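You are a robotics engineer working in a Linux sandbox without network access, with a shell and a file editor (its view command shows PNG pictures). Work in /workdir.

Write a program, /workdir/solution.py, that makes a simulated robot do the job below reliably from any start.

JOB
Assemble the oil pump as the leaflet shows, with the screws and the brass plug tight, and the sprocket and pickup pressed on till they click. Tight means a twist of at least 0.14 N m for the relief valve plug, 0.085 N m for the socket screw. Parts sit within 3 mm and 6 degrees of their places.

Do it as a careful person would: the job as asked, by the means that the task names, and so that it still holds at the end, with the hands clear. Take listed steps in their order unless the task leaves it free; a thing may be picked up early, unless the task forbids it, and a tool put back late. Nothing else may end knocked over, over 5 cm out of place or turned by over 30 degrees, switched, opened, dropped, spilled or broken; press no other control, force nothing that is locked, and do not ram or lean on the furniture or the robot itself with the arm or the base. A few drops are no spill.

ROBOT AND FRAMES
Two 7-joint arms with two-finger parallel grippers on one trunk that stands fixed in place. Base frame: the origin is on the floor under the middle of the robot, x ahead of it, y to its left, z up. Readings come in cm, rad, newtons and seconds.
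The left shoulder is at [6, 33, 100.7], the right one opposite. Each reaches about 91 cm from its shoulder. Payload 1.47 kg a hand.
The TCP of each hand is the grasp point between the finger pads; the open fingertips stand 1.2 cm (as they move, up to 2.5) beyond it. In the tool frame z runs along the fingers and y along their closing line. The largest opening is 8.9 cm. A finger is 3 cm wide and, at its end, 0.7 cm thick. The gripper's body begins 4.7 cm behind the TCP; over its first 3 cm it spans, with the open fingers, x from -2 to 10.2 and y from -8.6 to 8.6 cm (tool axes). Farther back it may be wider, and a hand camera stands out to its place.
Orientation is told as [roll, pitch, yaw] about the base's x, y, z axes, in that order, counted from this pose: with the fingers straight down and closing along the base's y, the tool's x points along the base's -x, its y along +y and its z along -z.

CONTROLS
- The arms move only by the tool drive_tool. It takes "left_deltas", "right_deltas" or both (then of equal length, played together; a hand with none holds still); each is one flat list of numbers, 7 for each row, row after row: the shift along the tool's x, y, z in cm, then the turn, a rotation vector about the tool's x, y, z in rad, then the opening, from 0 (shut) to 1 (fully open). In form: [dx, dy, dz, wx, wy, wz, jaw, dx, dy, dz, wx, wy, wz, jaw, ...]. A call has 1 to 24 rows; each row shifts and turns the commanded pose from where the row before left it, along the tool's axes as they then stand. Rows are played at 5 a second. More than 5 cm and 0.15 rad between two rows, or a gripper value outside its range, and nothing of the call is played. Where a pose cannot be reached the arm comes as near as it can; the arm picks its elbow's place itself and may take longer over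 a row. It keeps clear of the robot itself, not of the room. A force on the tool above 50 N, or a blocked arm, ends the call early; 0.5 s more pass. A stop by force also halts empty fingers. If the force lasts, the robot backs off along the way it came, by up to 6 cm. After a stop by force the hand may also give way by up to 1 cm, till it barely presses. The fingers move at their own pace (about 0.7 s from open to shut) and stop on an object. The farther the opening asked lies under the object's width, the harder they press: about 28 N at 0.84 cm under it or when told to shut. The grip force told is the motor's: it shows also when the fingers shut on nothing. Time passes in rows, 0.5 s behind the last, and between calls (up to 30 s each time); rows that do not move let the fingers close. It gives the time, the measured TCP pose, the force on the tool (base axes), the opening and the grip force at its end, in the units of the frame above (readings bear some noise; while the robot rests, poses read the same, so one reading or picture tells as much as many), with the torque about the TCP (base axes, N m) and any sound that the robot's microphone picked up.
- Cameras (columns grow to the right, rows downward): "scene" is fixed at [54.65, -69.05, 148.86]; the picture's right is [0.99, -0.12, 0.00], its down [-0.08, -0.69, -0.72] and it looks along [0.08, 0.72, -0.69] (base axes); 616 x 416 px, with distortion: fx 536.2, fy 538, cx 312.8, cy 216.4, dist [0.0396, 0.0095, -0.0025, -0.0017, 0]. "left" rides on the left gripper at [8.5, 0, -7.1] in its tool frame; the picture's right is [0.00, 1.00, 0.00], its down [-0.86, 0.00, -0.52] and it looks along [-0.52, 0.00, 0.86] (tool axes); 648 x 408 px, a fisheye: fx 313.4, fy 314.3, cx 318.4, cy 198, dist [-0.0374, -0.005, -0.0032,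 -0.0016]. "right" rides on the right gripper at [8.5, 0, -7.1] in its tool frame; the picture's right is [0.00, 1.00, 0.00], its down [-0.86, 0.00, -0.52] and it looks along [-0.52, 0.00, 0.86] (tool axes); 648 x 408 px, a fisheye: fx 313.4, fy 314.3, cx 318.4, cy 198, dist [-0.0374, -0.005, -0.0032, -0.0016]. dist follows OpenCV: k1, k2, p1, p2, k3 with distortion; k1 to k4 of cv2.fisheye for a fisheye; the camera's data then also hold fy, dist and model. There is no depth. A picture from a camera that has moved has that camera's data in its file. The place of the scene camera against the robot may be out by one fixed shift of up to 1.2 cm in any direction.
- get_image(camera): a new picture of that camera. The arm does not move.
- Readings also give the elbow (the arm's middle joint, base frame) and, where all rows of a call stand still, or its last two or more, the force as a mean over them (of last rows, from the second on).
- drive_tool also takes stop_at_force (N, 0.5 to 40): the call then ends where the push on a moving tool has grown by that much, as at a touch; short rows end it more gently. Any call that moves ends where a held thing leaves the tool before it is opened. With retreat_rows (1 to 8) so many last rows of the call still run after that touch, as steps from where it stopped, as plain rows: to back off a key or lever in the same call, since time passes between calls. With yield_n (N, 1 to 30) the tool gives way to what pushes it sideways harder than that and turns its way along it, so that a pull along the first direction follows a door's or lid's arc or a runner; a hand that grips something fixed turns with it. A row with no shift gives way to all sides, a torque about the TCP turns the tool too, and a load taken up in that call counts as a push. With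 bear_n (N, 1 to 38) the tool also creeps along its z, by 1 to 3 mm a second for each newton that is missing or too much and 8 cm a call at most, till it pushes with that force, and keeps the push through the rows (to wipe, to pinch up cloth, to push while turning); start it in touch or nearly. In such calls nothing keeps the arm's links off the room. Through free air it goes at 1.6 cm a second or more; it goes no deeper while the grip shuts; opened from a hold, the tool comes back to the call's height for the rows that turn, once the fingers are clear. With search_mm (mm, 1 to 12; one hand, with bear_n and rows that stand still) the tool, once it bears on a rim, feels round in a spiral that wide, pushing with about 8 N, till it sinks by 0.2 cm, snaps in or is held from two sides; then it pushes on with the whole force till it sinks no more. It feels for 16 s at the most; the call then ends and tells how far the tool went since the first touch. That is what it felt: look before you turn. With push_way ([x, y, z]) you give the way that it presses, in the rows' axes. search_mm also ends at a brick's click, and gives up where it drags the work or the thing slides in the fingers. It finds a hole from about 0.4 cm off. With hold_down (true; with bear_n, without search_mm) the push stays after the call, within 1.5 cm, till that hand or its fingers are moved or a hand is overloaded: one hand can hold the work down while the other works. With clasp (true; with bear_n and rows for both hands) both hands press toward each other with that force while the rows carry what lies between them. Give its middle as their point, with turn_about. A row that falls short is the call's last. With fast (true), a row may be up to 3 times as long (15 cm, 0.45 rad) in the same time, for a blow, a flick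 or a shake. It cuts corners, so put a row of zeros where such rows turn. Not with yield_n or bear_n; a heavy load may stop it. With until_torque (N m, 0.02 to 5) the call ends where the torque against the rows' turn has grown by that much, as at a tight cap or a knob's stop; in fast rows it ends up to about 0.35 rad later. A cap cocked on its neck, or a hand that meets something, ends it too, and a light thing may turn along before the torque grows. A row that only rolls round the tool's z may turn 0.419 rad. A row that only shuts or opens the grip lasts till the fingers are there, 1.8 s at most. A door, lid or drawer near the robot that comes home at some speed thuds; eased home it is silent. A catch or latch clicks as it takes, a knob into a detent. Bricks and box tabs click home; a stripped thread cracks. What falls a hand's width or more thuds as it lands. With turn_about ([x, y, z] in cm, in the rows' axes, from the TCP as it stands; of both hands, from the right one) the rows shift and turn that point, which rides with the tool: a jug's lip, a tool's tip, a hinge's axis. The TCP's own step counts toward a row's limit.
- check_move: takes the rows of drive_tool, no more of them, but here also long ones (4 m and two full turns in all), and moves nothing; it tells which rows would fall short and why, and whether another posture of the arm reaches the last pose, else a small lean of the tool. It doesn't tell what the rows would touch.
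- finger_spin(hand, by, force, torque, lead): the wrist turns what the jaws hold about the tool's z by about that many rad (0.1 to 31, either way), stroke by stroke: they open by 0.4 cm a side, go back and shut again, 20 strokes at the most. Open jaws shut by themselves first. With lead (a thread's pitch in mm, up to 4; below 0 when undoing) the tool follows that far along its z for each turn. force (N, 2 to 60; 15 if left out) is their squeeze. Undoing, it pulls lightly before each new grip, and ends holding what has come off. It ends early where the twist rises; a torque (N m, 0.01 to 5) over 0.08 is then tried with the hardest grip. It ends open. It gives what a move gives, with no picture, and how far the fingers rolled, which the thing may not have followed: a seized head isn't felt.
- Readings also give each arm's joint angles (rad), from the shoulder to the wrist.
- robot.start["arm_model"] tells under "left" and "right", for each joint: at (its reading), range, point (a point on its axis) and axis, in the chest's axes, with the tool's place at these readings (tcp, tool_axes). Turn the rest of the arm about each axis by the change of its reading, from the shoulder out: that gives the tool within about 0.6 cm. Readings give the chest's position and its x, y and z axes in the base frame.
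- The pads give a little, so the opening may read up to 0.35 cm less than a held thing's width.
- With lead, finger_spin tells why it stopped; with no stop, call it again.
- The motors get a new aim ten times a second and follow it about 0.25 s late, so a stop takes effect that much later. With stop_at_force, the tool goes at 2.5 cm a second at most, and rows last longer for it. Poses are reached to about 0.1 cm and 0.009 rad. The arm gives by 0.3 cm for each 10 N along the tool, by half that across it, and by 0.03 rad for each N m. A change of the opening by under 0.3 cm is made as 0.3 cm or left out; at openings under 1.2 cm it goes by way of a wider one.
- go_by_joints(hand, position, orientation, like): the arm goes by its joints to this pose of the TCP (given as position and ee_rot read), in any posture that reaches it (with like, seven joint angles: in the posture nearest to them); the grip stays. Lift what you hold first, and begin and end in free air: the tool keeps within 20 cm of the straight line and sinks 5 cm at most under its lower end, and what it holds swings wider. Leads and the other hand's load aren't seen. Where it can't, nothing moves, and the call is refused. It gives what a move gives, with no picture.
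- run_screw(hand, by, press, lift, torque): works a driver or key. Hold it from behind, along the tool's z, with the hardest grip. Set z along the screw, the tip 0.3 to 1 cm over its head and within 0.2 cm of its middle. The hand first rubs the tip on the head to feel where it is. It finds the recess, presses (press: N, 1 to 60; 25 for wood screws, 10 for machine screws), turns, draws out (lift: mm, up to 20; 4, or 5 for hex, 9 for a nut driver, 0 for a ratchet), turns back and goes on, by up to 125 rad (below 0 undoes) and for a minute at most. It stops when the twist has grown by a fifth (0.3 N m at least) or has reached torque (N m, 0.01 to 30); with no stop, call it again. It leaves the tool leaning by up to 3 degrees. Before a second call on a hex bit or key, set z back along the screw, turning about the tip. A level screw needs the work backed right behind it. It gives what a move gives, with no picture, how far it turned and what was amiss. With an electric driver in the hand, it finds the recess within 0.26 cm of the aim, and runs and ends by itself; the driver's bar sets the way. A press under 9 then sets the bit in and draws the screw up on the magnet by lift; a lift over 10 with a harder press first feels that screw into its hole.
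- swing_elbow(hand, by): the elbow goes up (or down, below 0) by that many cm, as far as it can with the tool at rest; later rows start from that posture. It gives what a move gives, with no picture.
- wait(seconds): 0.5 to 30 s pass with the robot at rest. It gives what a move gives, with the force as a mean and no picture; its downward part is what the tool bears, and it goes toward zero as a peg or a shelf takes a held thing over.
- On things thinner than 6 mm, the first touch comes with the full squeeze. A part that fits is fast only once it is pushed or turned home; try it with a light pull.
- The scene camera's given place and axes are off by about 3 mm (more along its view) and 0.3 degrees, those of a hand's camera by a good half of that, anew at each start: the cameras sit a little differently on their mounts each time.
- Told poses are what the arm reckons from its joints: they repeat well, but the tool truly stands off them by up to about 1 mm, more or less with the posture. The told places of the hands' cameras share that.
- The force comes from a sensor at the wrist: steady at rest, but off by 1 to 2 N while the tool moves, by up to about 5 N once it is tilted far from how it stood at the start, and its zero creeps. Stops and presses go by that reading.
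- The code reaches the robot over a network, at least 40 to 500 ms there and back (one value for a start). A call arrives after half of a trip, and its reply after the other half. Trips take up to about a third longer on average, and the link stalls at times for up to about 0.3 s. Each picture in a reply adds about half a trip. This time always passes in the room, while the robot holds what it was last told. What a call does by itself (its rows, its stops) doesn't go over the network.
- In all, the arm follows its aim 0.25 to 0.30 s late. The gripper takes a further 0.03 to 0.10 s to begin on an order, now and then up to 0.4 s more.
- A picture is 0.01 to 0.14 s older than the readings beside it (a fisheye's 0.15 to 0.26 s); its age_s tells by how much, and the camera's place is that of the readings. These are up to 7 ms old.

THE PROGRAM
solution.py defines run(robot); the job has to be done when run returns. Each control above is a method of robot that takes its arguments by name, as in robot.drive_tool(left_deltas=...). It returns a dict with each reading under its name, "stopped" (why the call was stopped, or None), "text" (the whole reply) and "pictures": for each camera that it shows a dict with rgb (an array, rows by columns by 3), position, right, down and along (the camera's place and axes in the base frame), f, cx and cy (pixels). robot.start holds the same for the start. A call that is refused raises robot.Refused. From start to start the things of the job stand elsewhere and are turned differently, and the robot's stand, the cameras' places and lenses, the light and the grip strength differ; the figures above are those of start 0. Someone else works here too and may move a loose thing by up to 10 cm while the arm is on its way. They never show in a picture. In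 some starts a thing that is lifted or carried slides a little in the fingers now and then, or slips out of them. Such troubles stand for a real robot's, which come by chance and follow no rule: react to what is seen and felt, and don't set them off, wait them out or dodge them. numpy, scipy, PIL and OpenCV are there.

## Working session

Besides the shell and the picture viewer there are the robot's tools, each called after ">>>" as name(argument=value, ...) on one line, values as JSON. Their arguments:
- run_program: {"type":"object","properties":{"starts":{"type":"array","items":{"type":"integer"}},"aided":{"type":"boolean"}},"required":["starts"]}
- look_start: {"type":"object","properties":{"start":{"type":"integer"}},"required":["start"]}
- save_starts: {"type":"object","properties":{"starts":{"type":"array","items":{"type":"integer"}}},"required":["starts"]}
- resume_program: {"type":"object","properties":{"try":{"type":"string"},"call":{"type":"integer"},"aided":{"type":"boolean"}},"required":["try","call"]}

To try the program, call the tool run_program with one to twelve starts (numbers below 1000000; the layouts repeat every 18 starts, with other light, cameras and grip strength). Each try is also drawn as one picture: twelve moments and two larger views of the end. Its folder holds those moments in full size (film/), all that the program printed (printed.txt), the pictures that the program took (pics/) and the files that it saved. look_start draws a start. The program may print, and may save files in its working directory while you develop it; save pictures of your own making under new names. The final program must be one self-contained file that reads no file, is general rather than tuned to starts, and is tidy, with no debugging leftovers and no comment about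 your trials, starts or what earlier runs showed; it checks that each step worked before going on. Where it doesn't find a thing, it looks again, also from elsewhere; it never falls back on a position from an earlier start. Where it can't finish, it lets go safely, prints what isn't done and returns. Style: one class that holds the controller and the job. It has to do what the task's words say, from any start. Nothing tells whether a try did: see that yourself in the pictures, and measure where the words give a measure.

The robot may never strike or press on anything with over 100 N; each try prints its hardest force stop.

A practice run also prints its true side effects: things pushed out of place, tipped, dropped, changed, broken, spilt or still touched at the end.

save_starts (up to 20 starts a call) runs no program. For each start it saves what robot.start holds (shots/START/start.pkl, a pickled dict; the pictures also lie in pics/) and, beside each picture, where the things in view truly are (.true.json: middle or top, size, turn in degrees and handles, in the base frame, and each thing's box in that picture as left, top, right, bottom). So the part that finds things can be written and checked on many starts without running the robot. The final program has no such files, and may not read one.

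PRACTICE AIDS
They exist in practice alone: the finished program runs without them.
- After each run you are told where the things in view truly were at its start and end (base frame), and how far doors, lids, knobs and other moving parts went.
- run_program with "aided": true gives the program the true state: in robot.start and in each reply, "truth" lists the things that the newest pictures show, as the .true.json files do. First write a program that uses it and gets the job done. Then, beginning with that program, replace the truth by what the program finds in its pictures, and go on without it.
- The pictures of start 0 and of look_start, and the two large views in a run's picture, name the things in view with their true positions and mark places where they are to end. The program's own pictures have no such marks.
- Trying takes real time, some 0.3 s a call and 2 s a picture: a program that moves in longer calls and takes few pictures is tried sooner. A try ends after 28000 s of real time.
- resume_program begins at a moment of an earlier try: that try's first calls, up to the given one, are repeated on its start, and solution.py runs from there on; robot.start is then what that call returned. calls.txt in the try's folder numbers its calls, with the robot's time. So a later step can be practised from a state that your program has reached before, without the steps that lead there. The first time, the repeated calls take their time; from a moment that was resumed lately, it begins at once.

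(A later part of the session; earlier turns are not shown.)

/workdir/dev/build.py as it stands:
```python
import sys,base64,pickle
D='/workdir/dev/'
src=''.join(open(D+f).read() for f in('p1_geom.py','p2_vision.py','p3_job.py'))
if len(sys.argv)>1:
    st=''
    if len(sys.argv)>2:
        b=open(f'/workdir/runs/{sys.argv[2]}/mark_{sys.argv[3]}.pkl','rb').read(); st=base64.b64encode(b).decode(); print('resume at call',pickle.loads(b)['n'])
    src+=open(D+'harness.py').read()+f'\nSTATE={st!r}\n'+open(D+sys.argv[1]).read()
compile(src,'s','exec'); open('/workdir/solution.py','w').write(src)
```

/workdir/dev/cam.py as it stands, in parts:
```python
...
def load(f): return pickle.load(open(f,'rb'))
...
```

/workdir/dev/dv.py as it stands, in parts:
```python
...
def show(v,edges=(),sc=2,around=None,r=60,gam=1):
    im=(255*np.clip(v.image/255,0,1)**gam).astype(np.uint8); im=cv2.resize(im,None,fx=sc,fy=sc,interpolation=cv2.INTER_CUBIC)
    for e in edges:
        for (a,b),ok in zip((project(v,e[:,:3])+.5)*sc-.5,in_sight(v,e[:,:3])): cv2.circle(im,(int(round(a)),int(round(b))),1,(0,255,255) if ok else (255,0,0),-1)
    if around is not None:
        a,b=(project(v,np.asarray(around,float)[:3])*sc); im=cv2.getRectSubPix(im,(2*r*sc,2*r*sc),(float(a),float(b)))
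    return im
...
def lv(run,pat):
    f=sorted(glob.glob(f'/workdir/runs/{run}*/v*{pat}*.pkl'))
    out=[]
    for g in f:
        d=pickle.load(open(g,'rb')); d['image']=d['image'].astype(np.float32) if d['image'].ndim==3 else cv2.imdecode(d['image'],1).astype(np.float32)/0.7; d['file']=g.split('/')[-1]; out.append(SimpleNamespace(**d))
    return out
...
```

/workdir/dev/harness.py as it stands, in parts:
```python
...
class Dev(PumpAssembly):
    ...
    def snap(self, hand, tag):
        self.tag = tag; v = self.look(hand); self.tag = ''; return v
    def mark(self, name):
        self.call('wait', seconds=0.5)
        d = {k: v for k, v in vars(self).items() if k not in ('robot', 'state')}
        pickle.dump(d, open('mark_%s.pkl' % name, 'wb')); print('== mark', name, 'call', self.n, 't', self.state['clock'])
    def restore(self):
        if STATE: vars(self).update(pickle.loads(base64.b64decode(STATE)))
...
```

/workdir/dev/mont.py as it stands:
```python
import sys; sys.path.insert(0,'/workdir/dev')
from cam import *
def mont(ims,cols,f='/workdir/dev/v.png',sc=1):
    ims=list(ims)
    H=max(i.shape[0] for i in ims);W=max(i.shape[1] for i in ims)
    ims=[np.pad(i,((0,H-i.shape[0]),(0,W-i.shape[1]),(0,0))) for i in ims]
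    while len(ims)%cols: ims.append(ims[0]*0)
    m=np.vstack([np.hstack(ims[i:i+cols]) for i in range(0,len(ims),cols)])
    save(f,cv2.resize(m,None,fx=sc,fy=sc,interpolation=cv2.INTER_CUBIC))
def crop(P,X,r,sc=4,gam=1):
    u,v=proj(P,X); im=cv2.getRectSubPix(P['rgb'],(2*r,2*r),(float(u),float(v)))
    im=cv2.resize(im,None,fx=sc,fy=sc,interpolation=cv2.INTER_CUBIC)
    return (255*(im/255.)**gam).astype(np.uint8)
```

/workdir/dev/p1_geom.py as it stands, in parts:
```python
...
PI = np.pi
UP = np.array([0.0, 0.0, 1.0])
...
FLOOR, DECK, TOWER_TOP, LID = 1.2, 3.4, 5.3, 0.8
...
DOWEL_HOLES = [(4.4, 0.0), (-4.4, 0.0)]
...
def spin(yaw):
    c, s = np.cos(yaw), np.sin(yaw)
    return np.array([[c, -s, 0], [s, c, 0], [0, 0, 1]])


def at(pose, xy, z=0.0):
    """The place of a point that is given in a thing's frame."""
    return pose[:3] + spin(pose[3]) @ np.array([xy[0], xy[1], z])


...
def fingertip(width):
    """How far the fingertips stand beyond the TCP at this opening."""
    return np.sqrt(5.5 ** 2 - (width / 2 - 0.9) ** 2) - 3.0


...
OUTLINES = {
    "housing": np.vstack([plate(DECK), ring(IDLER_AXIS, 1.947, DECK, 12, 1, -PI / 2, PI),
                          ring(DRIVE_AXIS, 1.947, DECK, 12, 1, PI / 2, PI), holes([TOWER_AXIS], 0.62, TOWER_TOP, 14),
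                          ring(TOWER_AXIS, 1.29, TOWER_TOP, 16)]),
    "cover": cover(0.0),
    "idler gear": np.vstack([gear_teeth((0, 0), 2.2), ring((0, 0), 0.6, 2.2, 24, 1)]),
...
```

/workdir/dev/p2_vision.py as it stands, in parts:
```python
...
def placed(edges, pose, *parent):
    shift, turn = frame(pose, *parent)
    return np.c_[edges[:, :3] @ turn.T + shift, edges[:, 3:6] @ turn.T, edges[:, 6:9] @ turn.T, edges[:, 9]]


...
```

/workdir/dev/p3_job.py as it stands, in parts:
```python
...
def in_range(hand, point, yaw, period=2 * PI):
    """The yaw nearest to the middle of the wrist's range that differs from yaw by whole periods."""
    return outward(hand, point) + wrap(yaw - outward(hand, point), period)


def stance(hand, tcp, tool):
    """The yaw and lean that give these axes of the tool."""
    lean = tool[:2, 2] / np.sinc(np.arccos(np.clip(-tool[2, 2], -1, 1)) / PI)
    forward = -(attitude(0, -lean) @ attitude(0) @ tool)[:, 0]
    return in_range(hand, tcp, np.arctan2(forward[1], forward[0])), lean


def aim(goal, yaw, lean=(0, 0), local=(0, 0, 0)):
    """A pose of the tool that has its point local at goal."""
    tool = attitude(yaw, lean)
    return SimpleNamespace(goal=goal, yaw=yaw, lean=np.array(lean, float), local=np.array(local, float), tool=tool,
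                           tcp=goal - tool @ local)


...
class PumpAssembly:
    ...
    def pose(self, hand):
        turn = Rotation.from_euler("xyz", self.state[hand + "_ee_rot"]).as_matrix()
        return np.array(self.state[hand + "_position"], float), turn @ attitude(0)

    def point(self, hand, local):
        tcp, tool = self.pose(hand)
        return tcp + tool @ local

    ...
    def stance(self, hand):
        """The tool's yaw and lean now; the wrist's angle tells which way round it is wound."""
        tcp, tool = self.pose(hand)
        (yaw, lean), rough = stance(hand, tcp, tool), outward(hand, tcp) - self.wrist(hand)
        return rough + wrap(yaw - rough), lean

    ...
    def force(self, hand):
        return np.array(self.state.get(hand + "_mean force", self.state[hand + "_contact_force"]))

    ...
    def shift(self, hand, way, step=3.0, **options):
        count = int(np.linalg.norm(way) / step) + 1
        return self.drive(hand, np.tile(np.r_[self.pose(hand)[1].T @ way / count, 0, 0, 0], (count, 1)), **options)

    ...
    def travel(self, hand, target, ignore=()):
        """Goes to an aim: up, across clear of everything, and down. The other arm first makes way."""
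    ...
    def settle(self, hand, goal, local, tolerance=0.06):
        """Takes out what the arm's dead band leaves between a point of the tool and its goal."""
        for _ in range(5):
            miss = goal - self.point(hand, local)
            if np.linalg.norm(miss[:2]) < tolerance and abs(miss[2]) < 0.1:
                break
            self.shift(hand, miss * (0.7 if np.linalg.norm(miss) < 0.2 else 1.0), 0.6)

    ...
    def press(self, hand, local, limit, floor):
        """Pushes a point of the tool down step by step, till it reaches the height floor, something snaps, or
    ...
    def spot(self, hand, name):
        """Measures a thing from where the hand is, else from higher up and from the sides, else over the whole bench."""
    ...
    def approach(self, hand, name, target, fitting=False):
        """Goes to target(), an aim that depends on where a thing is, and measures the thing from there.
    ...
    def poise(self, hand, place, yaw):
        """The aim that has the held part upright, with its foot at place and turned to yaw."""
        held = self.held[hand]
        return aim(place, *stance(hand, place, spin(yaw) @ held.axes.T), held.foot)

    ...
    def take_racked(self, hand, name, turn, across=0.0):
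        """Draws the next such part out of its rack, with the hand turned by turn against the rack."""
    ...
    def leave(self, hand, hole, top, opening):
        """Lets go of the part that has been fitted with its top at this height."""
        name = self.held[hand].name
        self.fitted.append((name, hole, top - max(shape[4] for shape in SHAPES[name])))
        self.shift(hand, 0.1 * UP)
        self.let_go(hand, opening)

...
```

```bash
cd /workdir/runs && cat 024_start103/log.txt | cut -c1-170 | head -330
```

```text
## ready the arms
== mark 1 call 3 t 9.0
## find the parts
    match[6] cover 20 [72.29 22.38 74.    4.97] 0.99 1.44
    match[6] idler gear 20 [71.82  9.05 74.    0.15] 0.96 1.24
    match[6] sprocket 20 [71.95  8.79 74.    0.17] 0.52 0.74
    match[6] pin rack 20 [61.68 18.36 74.08  0.  ] 0.71 1.13
    match[6] screw rack 20 [61.67 18.86 74.09  0.  ] 0.48 0.71
    match[6] key block 20 [64.02 14.49 73.4   1.57] 0.49 0.72
    match[10] sprocket 20 [ 74.01 -16.49  74.     0.19] 0.61 0.87
    match[10] pin rack 20 [ 61.64 -23.8   74.31  -0.01] 0.53 0.78
    match[10] screw rack 20 [ 61.64 -23.3   74.27  -0.  ] 0.76 1.21
    match[10] key block 20 [ 75.68 -26.33  73.72  -0.  ] 0.56 0.93
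    match[13] housing 20 [70.37 -2.78 74.28  4.29] 0.74 1.20
    match[13] idler gear 20 [71.87  9.43 74.    0.15] 0.83 1.12
    match[13] sprocket 20 [ 73.97 -16.51  74.     0.23] 0.62 0.89
== mark 2 call 14 t 51.8
## set up the housing
    match[17] housing 1.0 [70.44 -2.82 74.23  4.29] 0.89 1.34
    match[30] housing 1.0 [62.92 -1.67 74.17  4.24] 0.84 1.27
    match[43] housing 1.0 [60.05 -1.04 74.19 -1.58] 0.89 1.30
    match[46] housing 1.0 [60.02 -1.14 74.18 -1.58] 0.86 1.31
    match[49] housing 1.0 [60.17 -0.96 74.23 -1.58] 0.92 1.35
    match[52] housing 1.0 [60.57 -1.1  74.16 -1.58] 0.84 1.29
   cal [60.3  -1.16 73.94 -1.58] [ 0.26 -0.1   0.29] [-0.53 -0.08  0.38]
    match[56] housing 1.0 [60.06 -1.13 73.91 -1.57] 0.94 1.39
    match[59] housing 1.0 [60.2  -1.26 73.96 -1.57] 0.93 1.40
    match[62] housing 1.0 [60.29 -1.15 73.92 -1.57] 0.95 1.42
   cal [60.17 -1.12 74.   -1.57] [-0.1   0.02 -0.03] [-0.42  0.   -0.06]
== mark 3 call 63 t 129.3
## fit the spindle
    match[66] pin rack 1.0 [61.45 18.48 74.05  0.  ] 1.00 1.33
   grip left spindle 1.2 [-0.32  0.06  0.47] [-1.04  0.    4.74]
    match[79] housing 1.0 [60.18 -1.12 74.03 -1.57] 0.95 1.24
      [81 153s] drive_tool stopped in row 7 (left hand): touch 
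   press 9 1.08 -> 0.47 [ 0.2 -0.4 -0.2]
   leave spindle [-0.09  0.04  0.47] 1.2
      [91 168s] drive_tool stopped in row 15 (left hand): touch 
   excess -0.02
== mark 4 call 93 t 170.6
## fit the idler gear
    plan left idler gear 261.0 [0. 0.] True
    match[96] idler gear 1.0 [71.61  9.19 74.    0.15] 0.99 1.39
    plan left idler gear 261.0 [0. 0.] True
    plan left idler gear 261.0 [0. 0.] True
    plan left idler gear 261.0 [0. 0.] True
   grip left idler gear 3.69 [-0.6   0.07  0.27] [0.04 0.01 3.66]
   inspect True [-0.03 -0.03  0.  ] [ 0. -0. -0.]
    match[112] housing 1.0 [60.14 -1.11 74.03 -1.57] 0.91 1.23
   leave idler gear [0.03 0.03 2.31] 3.69
      [121 209s] drive_tool stopped in row 15 (left hand): touch 
   press 6 3.31 -> 3.31 [ 0.2 -0.3  0.7]
   excess -0.09
== mark 5 call 126 t 215.3
## fit the drive gear
    match[129] pin rack 1.0 [61.44 18.49 74.04  0.  ] 1.00 1.35
   grip left drive gear 1.2 [ 0.62 -0.03  0.52] [-0.09 -0.02  7.44]
   inspect True [ 0.05 -0.    0.19] [-0. -0.  0.]
    match[145] housing 1.0 [60.13 -1.1  74.   -1.57] 1.00 1.26
   leave drive gear [-0.01  0.02  0.57] 1.2
      [153 253s] drive_tool stopped in row 15 (left hand): touch 
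   press 6 7.37 -> 7.38 [ 0.1 -0.3  0.5]
   excess -0.02
== mark 6 call 159 t 260.7
## fit the first dowel
    match[162] pin rack 1.0 [61.45 18.51 74.04  0.  ] 1.00 1.40
   grip left dowel 0.8 [ 2.07 -0.18  0.91] [-0.89  0.    3.98]
    match[175] housing 1.0 [60.14 -1.1  74.   -1.57] 0.96 1.32
      [177 284s] drive_tool stopped in row 7 (left hand): touch 
   press 9 3.34 -> 3.10 [ 0.1 -0.1  0.5]
      [185 311s] drive_tool  {'the left tool went since the first touch': [-0.06, -0.05, -0.47]}
   leave dowel [-0.05 -0.11  2.62] 0.8
      [191 321s] drive_tool stopped in row 14 (left hand): touch 
   press 20 5.12 -> 5.07 [-0.4 -0.3  1.1]
   excess 0.07
== mark 7 call 201 t 334.0
## fit the second dowel
    match[204] pin rack 1.0 [61.45 18.51 74.07  0.  ] 1.00 1.36
   grip left dowel 0.8 [ 2.31 -0.31  0.86] [0.58 0.   3.88]
    match[217] housing 1.0 [60.16 -1.17 74.03 -1.59] 0.86 1.06
      [220 358s] drive_tool stopped in row 7 (left hand): touch 
   press 9 3.21 -> 3.10 [ 1.1 -0.2 -1.5]
      [228 385s] drive_tool  {'the left tool went since the first touch': [0.06, 0.0, -0.45]}
   leave dowel [0.12 0.02 2.63] 0.8
      [234 395s] drive_tool stopped in row 14 (left hand): touch 
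   press 20 5.04 -> 4.76 [-1.6  0.4  3. ]
   excess -0.24
== mark 8 call 248 t 413.7
## fit the plunger
    match[251] pin rack 1.0 [61.47 18.51 74.05  0.  ] 0.98 1.33
   grip left plunger 1.23 [ 1.67 -0.28  0.41] [0.05 0.   3.57]
    match[264] housing 1.0 [60.17 -1.16 73.98 -1.6 ] 0.99 1.27
      [266 438s] drive_tool stopped in row 7 (left hand): touch 
   press 9 5.20 -> 4.33 [-0.5 -0.2 -0.2]
   leave plunger [-0.17  0.1   4.33] 1.2
      [277 454s] drive_tool stopped in row 15 (left hand): touch 
   excess 0.10
== mark 9 call 279 t 456.5
## fit the spring
    match[282] pin rack 1.0 [61.48 18.47 74.02  0.  ] 0.99 1.40
   grip left spring 1.16 [ 2.35 -0.01  0.42] [-0.02 -0.    3.83]
    match[295] housing 1.0 [60.11 -1.14 73.97 -1.61] 0.94 1.22
   leave spring [ 0.02 -0.04  4.2 ] 1.16
      [303 491s] drive_tool stopped in row 15 (left hand): touch 
   excess 0.13
== mark 10 call 305 t 493.2
## screw in the plug
    match[309] housing 1.0 [60.13 -1.15 74.04 -1.61] 0.94 1.36
    match[315] screw rack 1.0 [ 61.54 -23.53  73.96  -0.01] 0.74 0.93
   grip right plug 2.39 [-0.1   0.07  0.21] [0.05 0.   3.45]
    match[328] housing 1.0 [60.29 -1.16 73.88 -1.61] 0.82 1.10
      [331 610s] finger_spin the twist at the wrist rose to the torque asked for {'fingers rolled': 17.907}
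-0.08 0.06 0.09 0.12 0.11 0.19 0.22 0.16 0.24 0.24 0.60    twist True 12 z 8.32
      [355 652s] drive_tool stopped in row 13 (left hand): touch 
   excess 0.08
== mark 11 call 357 t 653.7
## fit the cover
    plan left cover 105.0 [ 0. -0.] True
    match[360] cover 1.0 [72.13 22.47 73.98  4.97] 0.95 1.41
    plan left cover 105.0 [ 0. -0.] True
    plan left cover 105.0 [ 0. -0.] True
    plan left cover 105.0 [ 0. -0.] True
   grip left cover 2.39 [-0.36 -0.19  0.28] [1.65 0.01 3.61]
   inspect True [ 0.01  0.03 -0.01] [-0.01  0.   -0.01]
    match[376] housing 1.0 [60.15 -1.15 74.01 -1.61] 0.90 1.04
   inspect True [-0.01 -0.02 -0.01] [ 0. -0. -0.]
      [382 689s] drive_tool stopped in row 23 (left hand): touch 
   press 10 4.79 -> 3.43 [ 0.1 -1.3 -1.6]
   leave cover [-0.23  0.16  3.44] 2.39
      [401 719s] drive_tool stopped in row 15 (left hand): touch 
   press 20 4.19 -> 4.19 [-0.2 -0.3  0.8]
   excess -0.01
== mark 12 call 411 t 732.4
## set screw 1
    match[415] screw rack 1.0 [ 61.53 -23.58  73.97  -0.01] 0.79 1.12
   grip right screw 0.91 [-0.04  0.55  0.99] [-0.84 -0.01  4.15]
    match[428] housing 1.0 [60.06 -1.06 73.93 -1.62] 0.92 1.15
   leave screw [ 0.04 -0.02  3.39] 0.84
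== mark 13 call 437 t 767.5
## set screw 2
    match[440] screw rack 1.0 [ 61.58 -23.63  73.95  -0.01] 0.93 1.33
   grip right screw 1.01 [-0.05  0.21  0.38] [ 0.79 -0.    4.13]
    match[453] housing 1.0 [60.   -1.2  73.9  -1.62] 0.86 1.24
   leave screw [-0.02  0.    3.36] 1.01
== mark 14 call 460 t 798.0
## set screw 3
    match[463] screw rack 1.0 [ 61.59 -23.62  73.93  -0.01] 0.95 1.30
   grip right screw 1.01 [0.14 0.07 0.95] [-0.85 -0.01  4.13]
    match[477] housing 1.0 [60.06 -1.15 73.94 -1.62] 0.98 1.13
   leave screw [-0.01 -0.06  3.26] 1.01
== mark 15 call 484 t 831.4
## set screw 4
    match[487] screw rack 1.0 [ 61.59 -23.64  73.91  -0.01] 0.94 1.35
   grip right screw 0.91 [0.15 1.56 1.45] [0.8  0.01 4.22]
    match[500] housing 1.0 [60.08 -1.31 73.92 -1.63] 0.82 1.12
   leave screw [ 0.02 -0.09  3.42] 0.84
== mark 16 call 511 t 865.7
## tighten the screws
    match[514] key block 1.0 [ 75.57 -26.52  74.1   -0.01] 0.96 1.28
   grip right key 1.6 [-0.01  0.38  1.3 ] [ 0.   -0.02 10.61]
    match[527] housing 1.0 [60.   -1.39 73.96 -1.62] 0.87 1.09
      [528 893s] drive_tool stopped in row 14 (right hand): touch 
   key [ 0.   -0.02 10.61] [-0.02 -0.   10.69]
    match[535] housing 1.0 [60.07 -1.34 73.94 -1.62] 0.77 1.06
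    stroke [4.26 2.43 4.96]
    stroke [4.25 2.43 4.86]
    stroke [4.27 2.41 4.77]
    stroke [4.26 2.44 4.69]
    stroke [4.25 2.42 4.61]
    stroke [4.27 2.43 4.54]
    stroke [4.22 2.42 4.46]
      [581 1011s] drive_tool stopped in row 15 (right hand): the torque grew by the amount asked 
    stroke [4.29 2.44 4.42]
-0.06 -0.01 -0.01 -0.01 0.09 0.10 0.07 0.14 0.16    twist True 10 z 4.41
    match[595] housing 1.0 [60.   -1.36 73.99 -1.62] 0.70 0.96
    stroke [-4.37 -2.56  4.88]
    stroke [-4.35 -2.54  4.8 ]
    stroke [-4.36 -2.57  4.71]
    stroke [-4.36 -2.56  4.61]
    stroke [-4.35 -2.57  4.54]
    stroke [-4.35 -2.54  4.48]
    stroke [-4.36 -2.55  4.39]
      [641 1139s] drive_tool stopped in row 16 (right hand): the torque grew by the amount asked 
    stroke [-4.39 -2.47  4.35]
-0.07 -0.01 -0.01 0.07 0.10 0.11 0.15 0.16    twist True 9 z 4.34
    match[654] housing 1.0 [59.82 -1.33 73.97 -1.67] 0.78 1.09
    stroke [-4.4   2.45  4.89]
    stroke [-4.4   2.44  4.81]
    stroke [-4.4   2.46  4.73]
    stroke [-4.39  2.48  4.65]
    stroke [-4.38  2.45  4.57]
    stroke [-4.37  2.46  4.47]
    stroke [-4.37  2.45  4.39]
      [695 1262s] drive_tool stopped in row 16 (right hand): the torque grew by the amount asked 
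    stroke [-4.25  2.51  4.36]
-0.07 -0.01 0.00 0.09 0.08 0.13 0.15 0.18    twist True 9 z 4.33
    match[708] housing 1.0 [59.9  -1.35 73.98 -1.69] 0.63 0.90
    stroke [ 4.2  -2.54  4.87]
    stroke [ 4.2  -2.56  4.79]
    stroke [ 4.23 -2.54  4.69]
    stroke [ 4.21 -2.56  4.63]
    stroke [ 4.22 -2.55  4.54]
    stroke [ 4.19 -2.55  4.44]
    stroke [ 4.21 -2.54  4.35]
      [748 1385s] drive_tool stopped in row 16 (right hand): the torque grew by the amount asked 
    stroke [ 4.36 -2.56  4.33]
-0.07 -0.01 -0.01 0.04 0.10 0.13 0.13 0.16    twist True 9 z 4.33
== mark 17 call 759 t 1400.0
## put the key back
    match[762] key block 1.0 [ 75.62 -26.57  74.1   -0.01] 1.00 1.48
== mark 18 call 770 t 1417.1
## press on the sprocket
    plan right sprocket -62.0 [-0.  0.] True
    match[773] sprocket 1.0 [ 73.92 -16.71  73.94   0.19] 0.86 1.18
    plan right sprocket -64.0 [-0.  0.] True
    plan right sprocket -64.0 [-0.  0.] True
    plan right sprocket -64.0 [-0.  0.] True
   grip right sprocket 2.17 [1.03 0.62 0.58] [0.03 0.   3.03]
   inspect True [ 0.06  0.02 -0.05] [-0. -0. -0.]
    match[787] housing 1.0 [59.88 -1.39 73.92 -1.69] 0.66 0.92
   leave sprocket [-0.02  0.02  6.41] 2.17
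      [796 1456s] drive_tool stopped in row 12 (right hand): touch 
      [801 1462s] drive_tool  {'heard': 'snap'}
   press 46 8.04 -> 7.92 [0.7 0.3 0.9]
   excess 0.12
== mark 19 call 804 t 1466.2
## press in the pickup
    match[807] screw rack 1.0 [ 61.59 -23.59  73.95  -0.01] 0.98 1.36
   grip right pickup 3.4 [0.9  0.46 0.26] [0.06 0.01 8.03]
    match[820] housing 1.0 [59.89 -1.39 73.92 -1.69] 0.72 1.00
   leave pickup [ 0.02 -0.    3.78] 3.4
      [829 1504s] drive_tool stopped in row 13 (right hand): touch 
      [837 1515s] drive_tool  {'heard': 'snap'}
   press 46 10.27 -> 10.14 [0.6 0.1 2.6]
   excess 0.14
== mark 20 call 840 t 1518.8
ALL DONE
```

```bash
cd /workdir/runs && for s in 100 101; do echo == $s; grep -n "" 024_start$s/log.txt | sed -n '/fit the spindle/,$p' | cut -d: -f2- | cut -c1-170; done; ls 024_start100 | head -80; ls /workdir/start0 /workdir/start0/pics
```

```text
== 100
## fit the spindle
    match[53] pin rack 1.0 [61.44 18.54 74.11 -0.  ] 0.98 1.40
   grip left spindle 1.2 [-0.27  0.16  0.2 ] [-1.03 -0.01  4.83]
    match[66] housing 1.0 [60.07 -0.73 74.05 -1.58] 0.93 1.20
      [68 132s] drive_tool stopped in row 7 (left hand): touch 
   press 9 1.21 -> 1.17 [-0.5  0.5  0. ]
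      [73 141s] drive_tool stopped in row 3 (left hand): it sank and bears again, or is held from two sides {'the left tool went since the first touch': [-0.14, 0.11, -0.
   leave spindle [-0.07 -0.06  0.32] 1.2
      [79 152s] drive_tool stopped in row 15 (left hand): touch 
   excess -0.08
== mark 4 call 81 t 154.0
## fit the idler gear
    plan left idler gear 176.0 [15. -1.] False
    match[84] idler gear 1.0 [78.03 12.9  74.05  0.55] 0.92 1.26
    plan left idler gear 176.0 [15. -1.] False
    plan left idler gear 176.0 [15. -1.] False
    plan left idler gear 176.0 [15. -1.] False
   grip left idler gear 3.68 [-0.01  0.15 -0.42] [-1.11  0.    3.85]
      [93 174s] drive_tool stopped in row 11 (left hand): touch 
    match[98] idler gear 1.0 [72.35 13.06 74.05  0.55] 0.92 1.23
    plan left idler gear 67.0 [-0. -0.] True
    match[101] idler gear 1.0 [72.33 13.02 74.05  0.55] 0.99 1.41
    plan left idler gear 68.0 [-0. -0.] True
    plan left idler gear 68.0 [-0. -0.] True
    plan left idler gear 68.0 [-0. -0.] True
   grip left idler gear 3.68 [-0.12 -0.17  0.39] [ 0.04 -0.01  3.66]
   inspect True [ 0.02  0.03 -0.01] [ 0. -0.  0.]
    match[115] housing 1.0 [59.98 -0.7  74.06 -1.58] 0.86 1.15
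   leave idler gear [ 0.01 -0.    2.31] 3.68
      [123 220s] drive_tool stopped in row 15 (left hand): touch 
   press 6 3.24 -> 3.24 [ 0.2 -0.1  1.2]
   excess -0.16
== mark 5 call 129 t 228.5
## fit the drive gear
    match[132] pin rack 1.0 [61.45 18.55 74.12 -0.  ] 1.00 1.35
   grip left drive gear 1.2 [0.83 0.02 0.57] [-0.02  0.01  7.45]
   inspect False [0. 0. 0.] [0. 0. 0.]
    match[148] housing 1.0 [59.96 -0.67 74.05 -1.58] 0.98 1.23
      [150 260s] drive_tool stopped in row 22 (left hand): touch 
   press 9 1.08 -> 1.08 [ 0.8 -1.  -1.1]
      [155 283s] drive_tool  {'the left tool went since the first touch': [0.01, -0.03, -0.12]}
   leave drive gear [ 0.15 -0.08  0.93] 1.2
      [161 294s] drive_tool stopped in row 15 (left hand): touch 
   press 6 7.33 -> 7.32 [ 0.5 -0.1  0.8]
   excess -0.08
== mark 6 call 166 t 300.2
## fit the first dowel
    match[169] pin rack 1.0 [61.43 18.53 74.11 -0.  ] 1.00 1.39
   grip left dowel 0.81 [0.41 0.01 0.83] [-0.8  -0.01  3.89]
    match[182] housing 1.0 [60.07 -0.65 74.03 -1.58] 0.94 1.31
      [185 326s] drive_tool stopped in row 6 (left hand): touch 
   press 9 3.40 -> 3.39 [ 0.7 -0.4  0.3]
      [190 349s] drive_tool  {'the left tool went since the first touch': [0.07, 0.17, -0.53]}
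   leave dowel [0.04 0.12 2.88] 0.81
      [196 360s] drive_tool stopped in row 13 (left hand): touch 
   press 20 5.25 -> 5.23 [0.3 0.  1.7]
   excess 0.23
== mark 7 call 206 t 373.9
## fit the second dowel
    match[209] pin rack 1.0 [61.44 18.53 74.1  -0.  ] 1.00 1.38
   grip left dowel 0.81 [2.08 0.03 0.84] [ 0.62 -0.    3.93]
    match[222] housing 1.0 [60.   -0.6  74.05 -1.58] 0.85 1.04
      [224 399s] drive_tool stopped in row 7 (left hand): touch 
   press 9 3.38 -> 2.99 [0.7 0.2 1. ]
      [233 428s] drive_tool  {'the left tool went since the first touch': [-0.04, -0.01, -0.4]}
   leave dowel [0.01 0.   2.59] 0.81
      [239 436s] drive_tool stopped in row 3 (left hand): touch 
   press 20 7.34 -> 7.34 [ 0.8 -0.3  2.1]
   excess 2.34
[('run', 1233), ('fit_dowel', 1002), ('check_seat', 968)]
FAIL fit the second dowel: the dowel stands +2.3 cm off its seat (call 248)
== 101
## fit the spindle
    match[107] pin rack 1.0 [61.52 18.41 74.15  0.  ] 0.99 1.35
   grip left spindle 1.2 [0.16 0.04 0.17] [-0.96 -0.01  4.79]
    match[121] housing 1.0 [60.03 -1.13 74.12 -1.58] 0.92 1.19
      [123 214s] drive_tool stopped in row 7 (left hand): touch 
   press 9 1.16 -> 1.16 [-0.2 -0.1  0.4]
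      [129 225s] drive_tool stopped in row 3 (left hand): it sank and bears again, or is held from two sides {'the left tool went since the first touch': [-0.41, 0.02, -0
   leave spindle [-0.23  0.02  0.24] 1.2
      [135 234s] drive_tool stopped in row 15 (left hand): touch 
   excess -0.04
== mark 4 call 137 t 236.4
## fit the idler gear
    plan left idler gear 81.0 [-0. -0.] True
    match[141] idler gear 1.0 [60.03  7.37 74.12  0.16] 1.00 1.42
    plan left idler gear 261.0 [0. 0.] True
    plan left idler gear 261.0 [0. 0.] True
    plan left idler gear 261.0 [0. 0.] True
   grip left idler gear 3.68 [0.21 0.49 0.43] [0.04 0.   3.66]
   inspect True [ 0.09 -0.03  0.01] [0. 0. 0.]
    match[155] housing 1.0 [59.75 -1.09 74.13 -1.58] 0.88 1.17
   leave idler gear [-0.02  0.04  2.31] 3.68
      [164 278s] drive_tool stopped in row 15 (left hand): touch 
   press 6 3.29 -> 3.29 [-0.1  0.4  1. ]
   excess -0.11
== mark 5 call 170 t 285.5
## fit the drive gear
    match[173] pin rack 1.0 [61.52 18.37 74.1   0.  ] 1.00 1.34
   grip left drive gear 1.2 [ 1.6   0.06 -0.09] [0.07 0.02 7.47]
   inspect True [ 0.08 -0.02  0.18] [-0. -0. -0.]
    match[189] housing 1.0 [59.76 -1.07 74.15 -1.58] 0.98 1.23
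   leave drive gear [0.   0.03 0.37] 1.2
      [197 322s] drive_tool stopped in row 15 (left hand): touch 
   press 6 7.32 -> 7.31 [ 0.3  0.5 -0.2]
   excess -0.09
== mark 6 call 203 t 329.9
## fit the first dowel
    match[206] pin rack 1.0 [61.55 18.73 74.14  0.  ] 0.84 1.21
   grip left dowel 0.8 [ 0.78  0.34 -0.09] [-0.84  0.    3.95]
    match[219] housing 1.0 [59.76 -1.08 74.12 -1.58] 0.97 1.36
      [222 353s] drive_tool stopped in row 6 (left hand): touch 
   press 9 3.45 -> 3.42 [0.5 0.2 0.4]
      [228 375s] drive_tool  {'the left tool went since the first touch': [0.25, 1.16, -0.61]}
   leave dowel [0.22 1.02 2.84] 0.8
      [234 384s] drive_tool stopped in row 12 (left hand): touch 
   press 20 5.35 -> 5.34 [ 0.6  0.2 -0.2]
   excess 0.34
[('run', 1233), ('fit_dowel', 1002), ('check_seat', 968)]
FAIL fit the first dowel: the dowel stands +0.3 cm off its seat (call 244)
calls.txt
film
film.png
log.txt
mark_1.pkl
mark_2.pkl
mark_3.pkl
mark_4.pkl
mark_5.pkl
mark_6.pkl
mark_7.pkl
pics
printed.txt
solution.py
v0006_.pkl
v0010_.pkl
v0013_.pkl
v0017_.pkl
v0030_.pkl
v0033_.pkl
v0036_.pkl
v0039_.pkl
v0043_.pkl
v0046_.pkl
v0049_.pkl
v0053_.pkl
v0061_grip spindle.pkl
v0066_spindle.pkl
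v0084_.pkl
v0091_grip idler gear.pkl
v0098_.pkl
v0101_.pkl
v0108_grip idler gear.pkl
v0111_idler gear.pkl
v0115_idler gear.pkl
v0132_.pkl
v0140_grip drive gear.pkl
v0145_drive gear.pkl
v0148_drive gear.pkl
v0169_.pkl
v0177_grip dowel.pkl
v0182_dowel.pkl
v0209_.pkl
v0217_grip dowel.pkl
v0222_dowel.pkl
v0250_fail.pkl
v0252_fail.pkl
/workdir/start0:
pics

/workdir/start0/pics:
000_left.json
000_left.png
000_right.json
000_right.png
000_scene.json
000_scene.png
```

View /workdir/runs/024_start103/film.png

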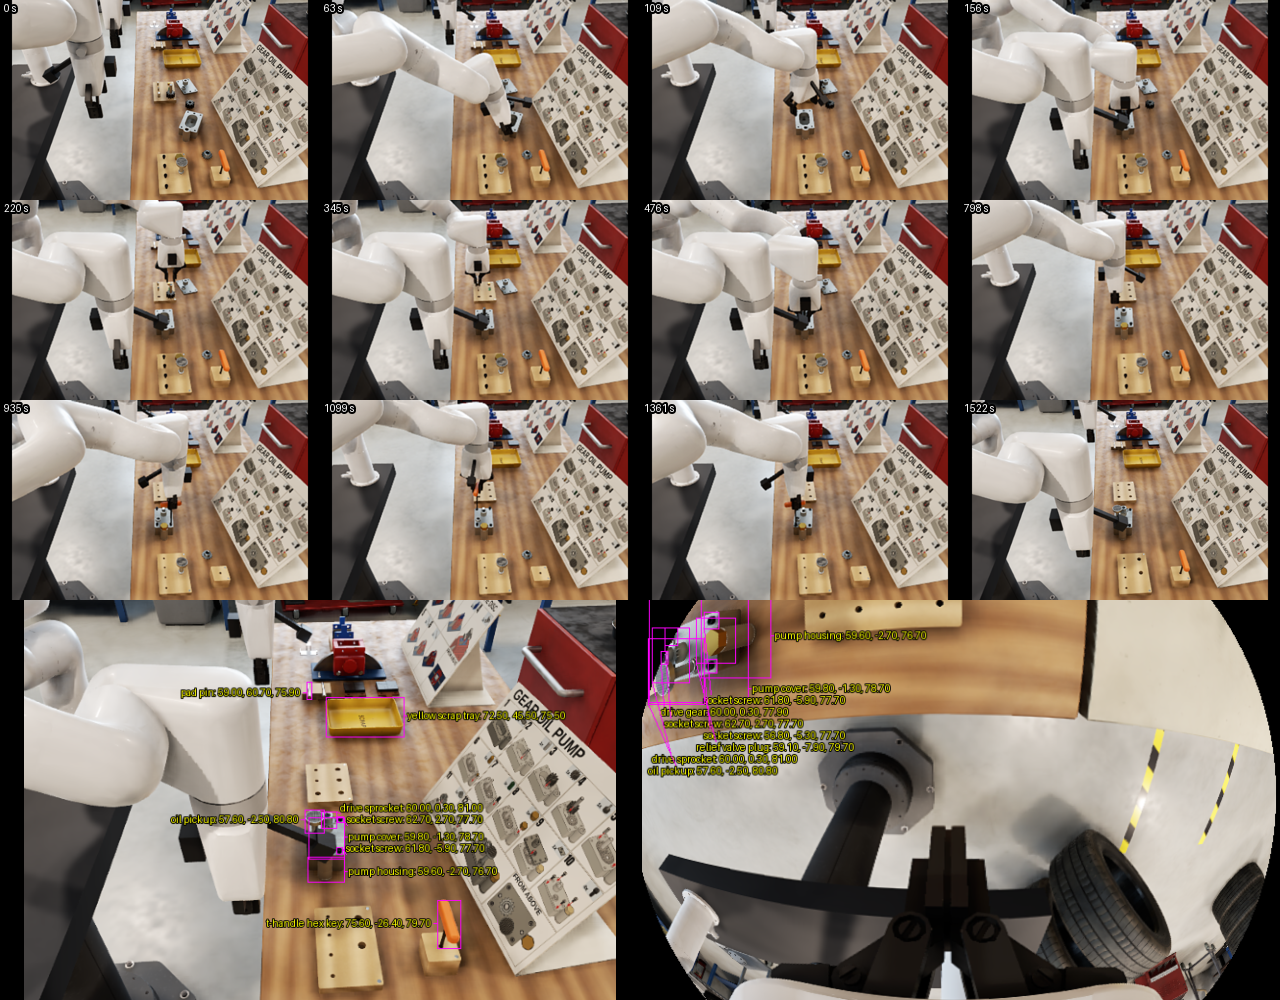

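```bash
cd /workdir/runs && sed -n '170,210p' 024_start103/calls.txt | cut -c1-260; cat /workdir/shots/0/pics/000_scene.true.json | python3 -c "
import json,sys
d=json.load(sys.stdin)
for k,v in d.items():
    if k!='things': print(k,str(v)[:600])
for t in d['things']: print({k:v for k,v in t.items() if k!='box'})
" | cut -c1-260
```

```text
170 273.2 s get_image
171 274.6 s drive_tool
172 276.2 s drive_tool
173 279.1 s drive_tool
174 280.2 s wait
175 280.4 s get_image
176 281.7 s drive_tool
177 283.9 s drive_tool
178 285.2 s drive_tool
179 286.6 s drive_tool
180 287.9 s drive_tool
181 289.3 s drive_tool
182 290.6 s drive_tool
183 291.9 s drive_tool
184 293.5 s drive_tool
185 310.9 s drive_tool
186 312.0 s drive_tool
187 313.6 s drive_tool
188 314.8 s wait
189 316.3 s drive_tool
190 317.3 s drive_tool
191 320.8 s drive_tool
192 322.1 s drive_tool
193 323.4 s drive_tool
194 324.8 s drive_tool
195 326.1 s drive_tool
196 327.5 s drive_tool
197 328.8 s drive_tool
198 330.2 s drive_tool
199 331.7 s drive_tool
200 332.8 s drive_tool
201 334.0 s wait
202 336.2 s drive_tool
203 337.4 s wait
204 337.6 s get_image
205 339.1 s drive_tool
206 340.3 s wait
207 341.2 s drive_tool
208 343.2 s drive_tool
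209 344.3 s drive_tool
210 345.5 s wait
time_s 0.0
{'name': 'pump housing', 'centre': [72.6, -1.0, 76.7], 'size': [13.1, 6.8, 5.4], 'yaw': -119.0, 'tilt': 0, 'foot_top_z': [74.0, 79.4]}
{'name': 'dowel pin', 'centre': [59.0, 23.0, 75.9], 'size': [0.8, 0.8, 2.4], 'yaw': -90.0, 'tilt': 0, 'foot_top_z': [74.7, 77.1]}
{'name': 'dowel pin', 'centre': [59.0, 19.0, 75.9], 'size': [0.8, 0.8, 2.4], 'yaw': -90.0, 'tilt': 0, 'foot_top_z': [74.7, 77.1]}
{'name': 'idler spindle', 'centre': [59.0, 14.5, 76.2], 'size': [1.2, 1.2, 3.0], 'yaw': -90.0, 'tilt': 0, 'foot_top_z': [74.7, 77.7]}
{'name': 'idler gear', 'centre': [72.1, 12.6, 75.1], 'size': [3.8, 3.7, 2.2], 'yaw': -88.0, 'tilt': 0, 'foot_top_z': [74.0, 76.2]}
{'name': 'drive gear', 'centre': [64.0, 14.5, 78.2], 'size': [3.8, 3.7, 7.0], 'yaw': -90.0, 'tilt': 0, 'foot_top_z': [74.7, 81.7]}
{'name': 'relief plunger', 'centre': [64.0, 23.0, 75.6], 'size': [1.2, 1.2, 1.8], 'yaw': -90.0, 'tilt': 0, 'foot_top_z': [74.7, 76.5]}
{'name': 'relief spring', 'centre': [64.0, 19.0, 75.8], 'size': [1.2, 1.2, 2.2], 'yaw': -90.0, 'tilt': 0, 'foot_top_z': [74.7, 76.9]}
{'name': 'pump cover', 'centre': [72.6, 22.9, 75.3], 'size': [10.4, 6.8, 2.7], 'yaw': -86.0, 'tilt': 0, 'foot_top_z': [74.0, 76.7]}
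{'name': 'socket screw', 'centre': [58.9, -18.1, 75.8], 'size': [1.0, 1.0, 2.2], 'yaw': -90.0, 'tilt': 0, 'foot_top_z': [74.7, 76.9]}
{'name': 'socket screw', 'centre': [58.9, -21.7, 75.8], 'size': [1.0, 1.0, 2.2], 'yaw': -90.0, 'tilt': 0, 'foot_top_z': [74.7, 76.9]}
{'name': 'socket screw', 'centre': [58.9, -25.3, 75.8], 'size': [1.0, 1.0, 2.2], 'yaw': -90.0, 'tilt': 0, 'foot_top_z': [74.7, 76.9]}
{'name': 'socket screw', 'centre': [58.9, -28.9, 75.8], 'size': [1.0, 1.0, 2.2], 'yaw': -90.0, 'tilt': 0, 'foot_top_z': [74.7, 76.9]}
{'name': 'relief valve plug', 'centre': [63.9, -18.7, 75.8], 'size': [2.4, 2.8, 2.0], 'yaw': -90.0, 'tilt': 0, 'foot_top_z': [74.7, 76.8]}
{'name': 'drive sprocket', 'centre': [59.4, -1.8, 74.8], 'size': [3.7, 3.6, 1.6], 'yaw': -130.0, 'tilt': 0, 'foot_top_z': [74.0, 75.6]}
{'name': 'oil pickup', 'centre': [63.9, -23.9, 77.9], 'size': [3.4, 3.4, 6.4], 'yaw': -90.0, 'tilt': 0, 'foot_top_z': [74.7, 81.1]}
```

```bash
cd /workdir/runs && for d in 023_start100 023_start101 024_start100 024_start101 024_start102 024_start103; do echo $d $(ls -l --time-style=+%T $d | awk '{print $6}' | sort | sed -n '2p;$p' | tr '\n' ' ') $(tail -1 $d/calls.txt); done; nproc; cat /workdir/dev/old/e7.py 2>/dev/null | head -40; ls /workdir/dev /workdir/dev/old
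```

```text
023_start100 00:00:00 07:51:45 104 173.2 s get_image
023_start101 00:00:00 07:50:42 50 97.7 s get_image
024_start100 00:00:00 08:01:19 252 452.5 s get_image
024_start101 00:00:00 07:59:28 248 399.2 s get_image
024_start102 00:00:00 07:54:37 42 90.8 s get_image
024_start103 00:00:00 08:33:43 841 1522.0 s drive_tool
2
def run(robot):
    j=Dev(robot)
    j.restore()
    h='right'; tip=np.array([-0.05,-0.03,10.6])
    j.travel(h,at(j.where['housing'],(0,6),8.5),-PI,local=tip,load=tip[None],ignore=['key']); j.tag='keyover'; j.spot(h,'housing'); H=j.where['housing'].copy()
    for n,hole in enumerate(SCREW_HOLES[:2]):
        j.travel(h,at(H,hole,DECK+LID+1.2+0.5),-PI,local=tip,load=tip[None],ignore=['key'])
        j.settle(h,at(H,hole,DECK+LID+1.2+0.5),tip,0.06); j.snap(h,'over'); j.mark('overscrew%d'%n)
        for k in range(3):
            r=j.call('run_screw',hand=h,by=60,press=10,lift=5,torque=0.14); print(r['text'][-300:] if k+n==0 else '', r['right_ee_rot'],j.point(h,tip)-at(H,hole,DECK+LID)); j.show(h); j.snap(h,'ran')
            if r['stopped']: break
        j.shift(h,2*UP); j.snap(h,'up')
        j.mark('ran%d'%n)
/workdir/dev:
base.py
build.py
cam.py
dv.py
e1.py
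e10.npy
e2.py
e3.py
e4.py
e5.py
e6.py
e7.py
e8.py
e9.py
ed.py
f1.py
f2.py
f3.py
f4.py
fit.py
full.py
harness.py
l0.png
l6.png
m0.jpg
m1.jpg
mont.py
old
p1_geom.py
p2_vision.py
p3_job.py
t.py
t1.py
t2.py
t3.py
tab.py
v.png
x1.npy

/workdir/dev/old:
e1.py
e2.py
e3.py
e4.py
e5.py
e6.py
e7.py
e8.py
e9.py
harness.py
p1_geom.py
p2_vision.py
p3_job.py
```

```bash
cd /workdir/dev && cat > /tmp/a.py <<'E'
exec(open('/workdir/dev/dv.py').read())
ims=[]
for r,p in (('024_start100','0182'),('024_start100','0222'),('024_start100','0250'),('024_start101','0219'),('024_start103','0217'),('024_start103','0264')):
    v=lv(r,p)[0]
    h=v.where['housing']
    im=show(v,[placed(OUTLINES['housing'],h)],3,at(h,(0,0),4),70,0.7); cv2.putText(im,r[-3:]+v.file[:-4],(4,16),0,0.55,(255,255,0),1); ims.append(im)
mont(ims,3)
E
python3 /tmp/a.py
```

```text
(no output)
```

View /workdir/dev/v.png

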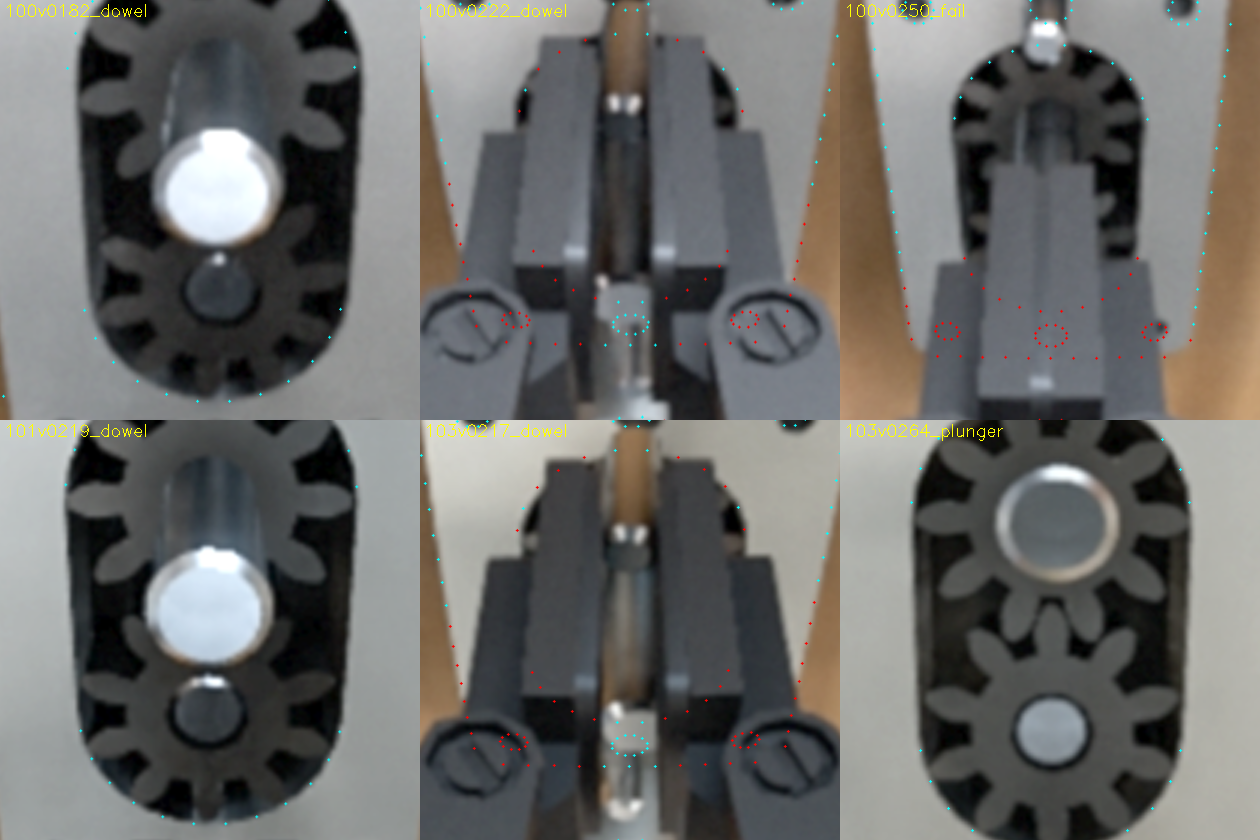

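```bash
cd /workdir/dev && cat > e10.py <<'E'
class X(Dev):
    trace=None
    def drive(self, hand, rows, **o):
        r=super().drive(hand, rows, **o)
        if self.trace is not None:
            p=(self.point(hand,self.trace)-self.where['housing'][:3]); R=spin(self.where['housing'][3])
            print('     ',p@R,'F',self.force(hand)@R,'T',np.array(self.state[hand+'_wrist_torque'])@R,'lean',self.stance(hand)[1]@R[:2,:2]*100)
        return r
    def tr(self,tag):
        r=self.robot.get_image(camera='scene'); self.n+=1
        for t in r.get('truth',[]):
            if 'dowel' in t['name'] or 'housing' in t['name']: print('  truth',tag,t['name'],t['centre'],t['tilt'],t['yaw'])
def run(robot):
    j=X(robot); j.restore(); h='left'
    def poke(hole,across,limit,top):
        local=np.array([across,0,fingertip(0)]); pose=j.where['housing']; j.opening[h]=0
        j.travel(h,aim(at(pose,hole,top+1.6),in_range(h,pose,pose[3]),local=local)); j.snap(h,'poke'); j.spot(h,'housing')
        j.settle(h,at(j.where['housing'],hole,top+0.8),local)
        j.shift(h,-1.5*UP,0.15,stop_at_force=4); j.trace=local; j.press(h,local,limit,pose[2]+3.9); j.trace=None
        j.shift(h,5*UP); j.tr('poked')
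    poke(DOWEL_HOLES[0],-1.1,40,5.0)
    hole=DOWEL_HOLES[1]; j.take_racked(h,'dowel',-PI/2,0); held=j.held[h]
    t=lambda z: j.poise(h,at(j.where['housing'],hole,z),j.where['housing'][3])
    j.approach(h,'housing',lambda:t(DECK+1.0)); j.tr('over')
    j.shift(h,t(DECK+0.3).goal-j.point(h,held.foot),0.6); j.settle(h,t(DECK+0.3).goal,held.foot); j.mark('over')
    j.trace=held.foot; j.drive(h,np.zeros((3,6)))
    j.shift(h,-1.1*UP,0.15,stop_at_force=4); j.press(h,held.foot,16,j.where['housing'][2]+2.55); j.trace=None; j.tr('in'); j.snap(h,'in')
    j.leave(h,hole,DECK+1.7,1.4); j.tr('left')
    poke(hole,0,40,5.1)
E
python3 build.py e10.py 024_start100 7
```

```text
resume at call 206
```

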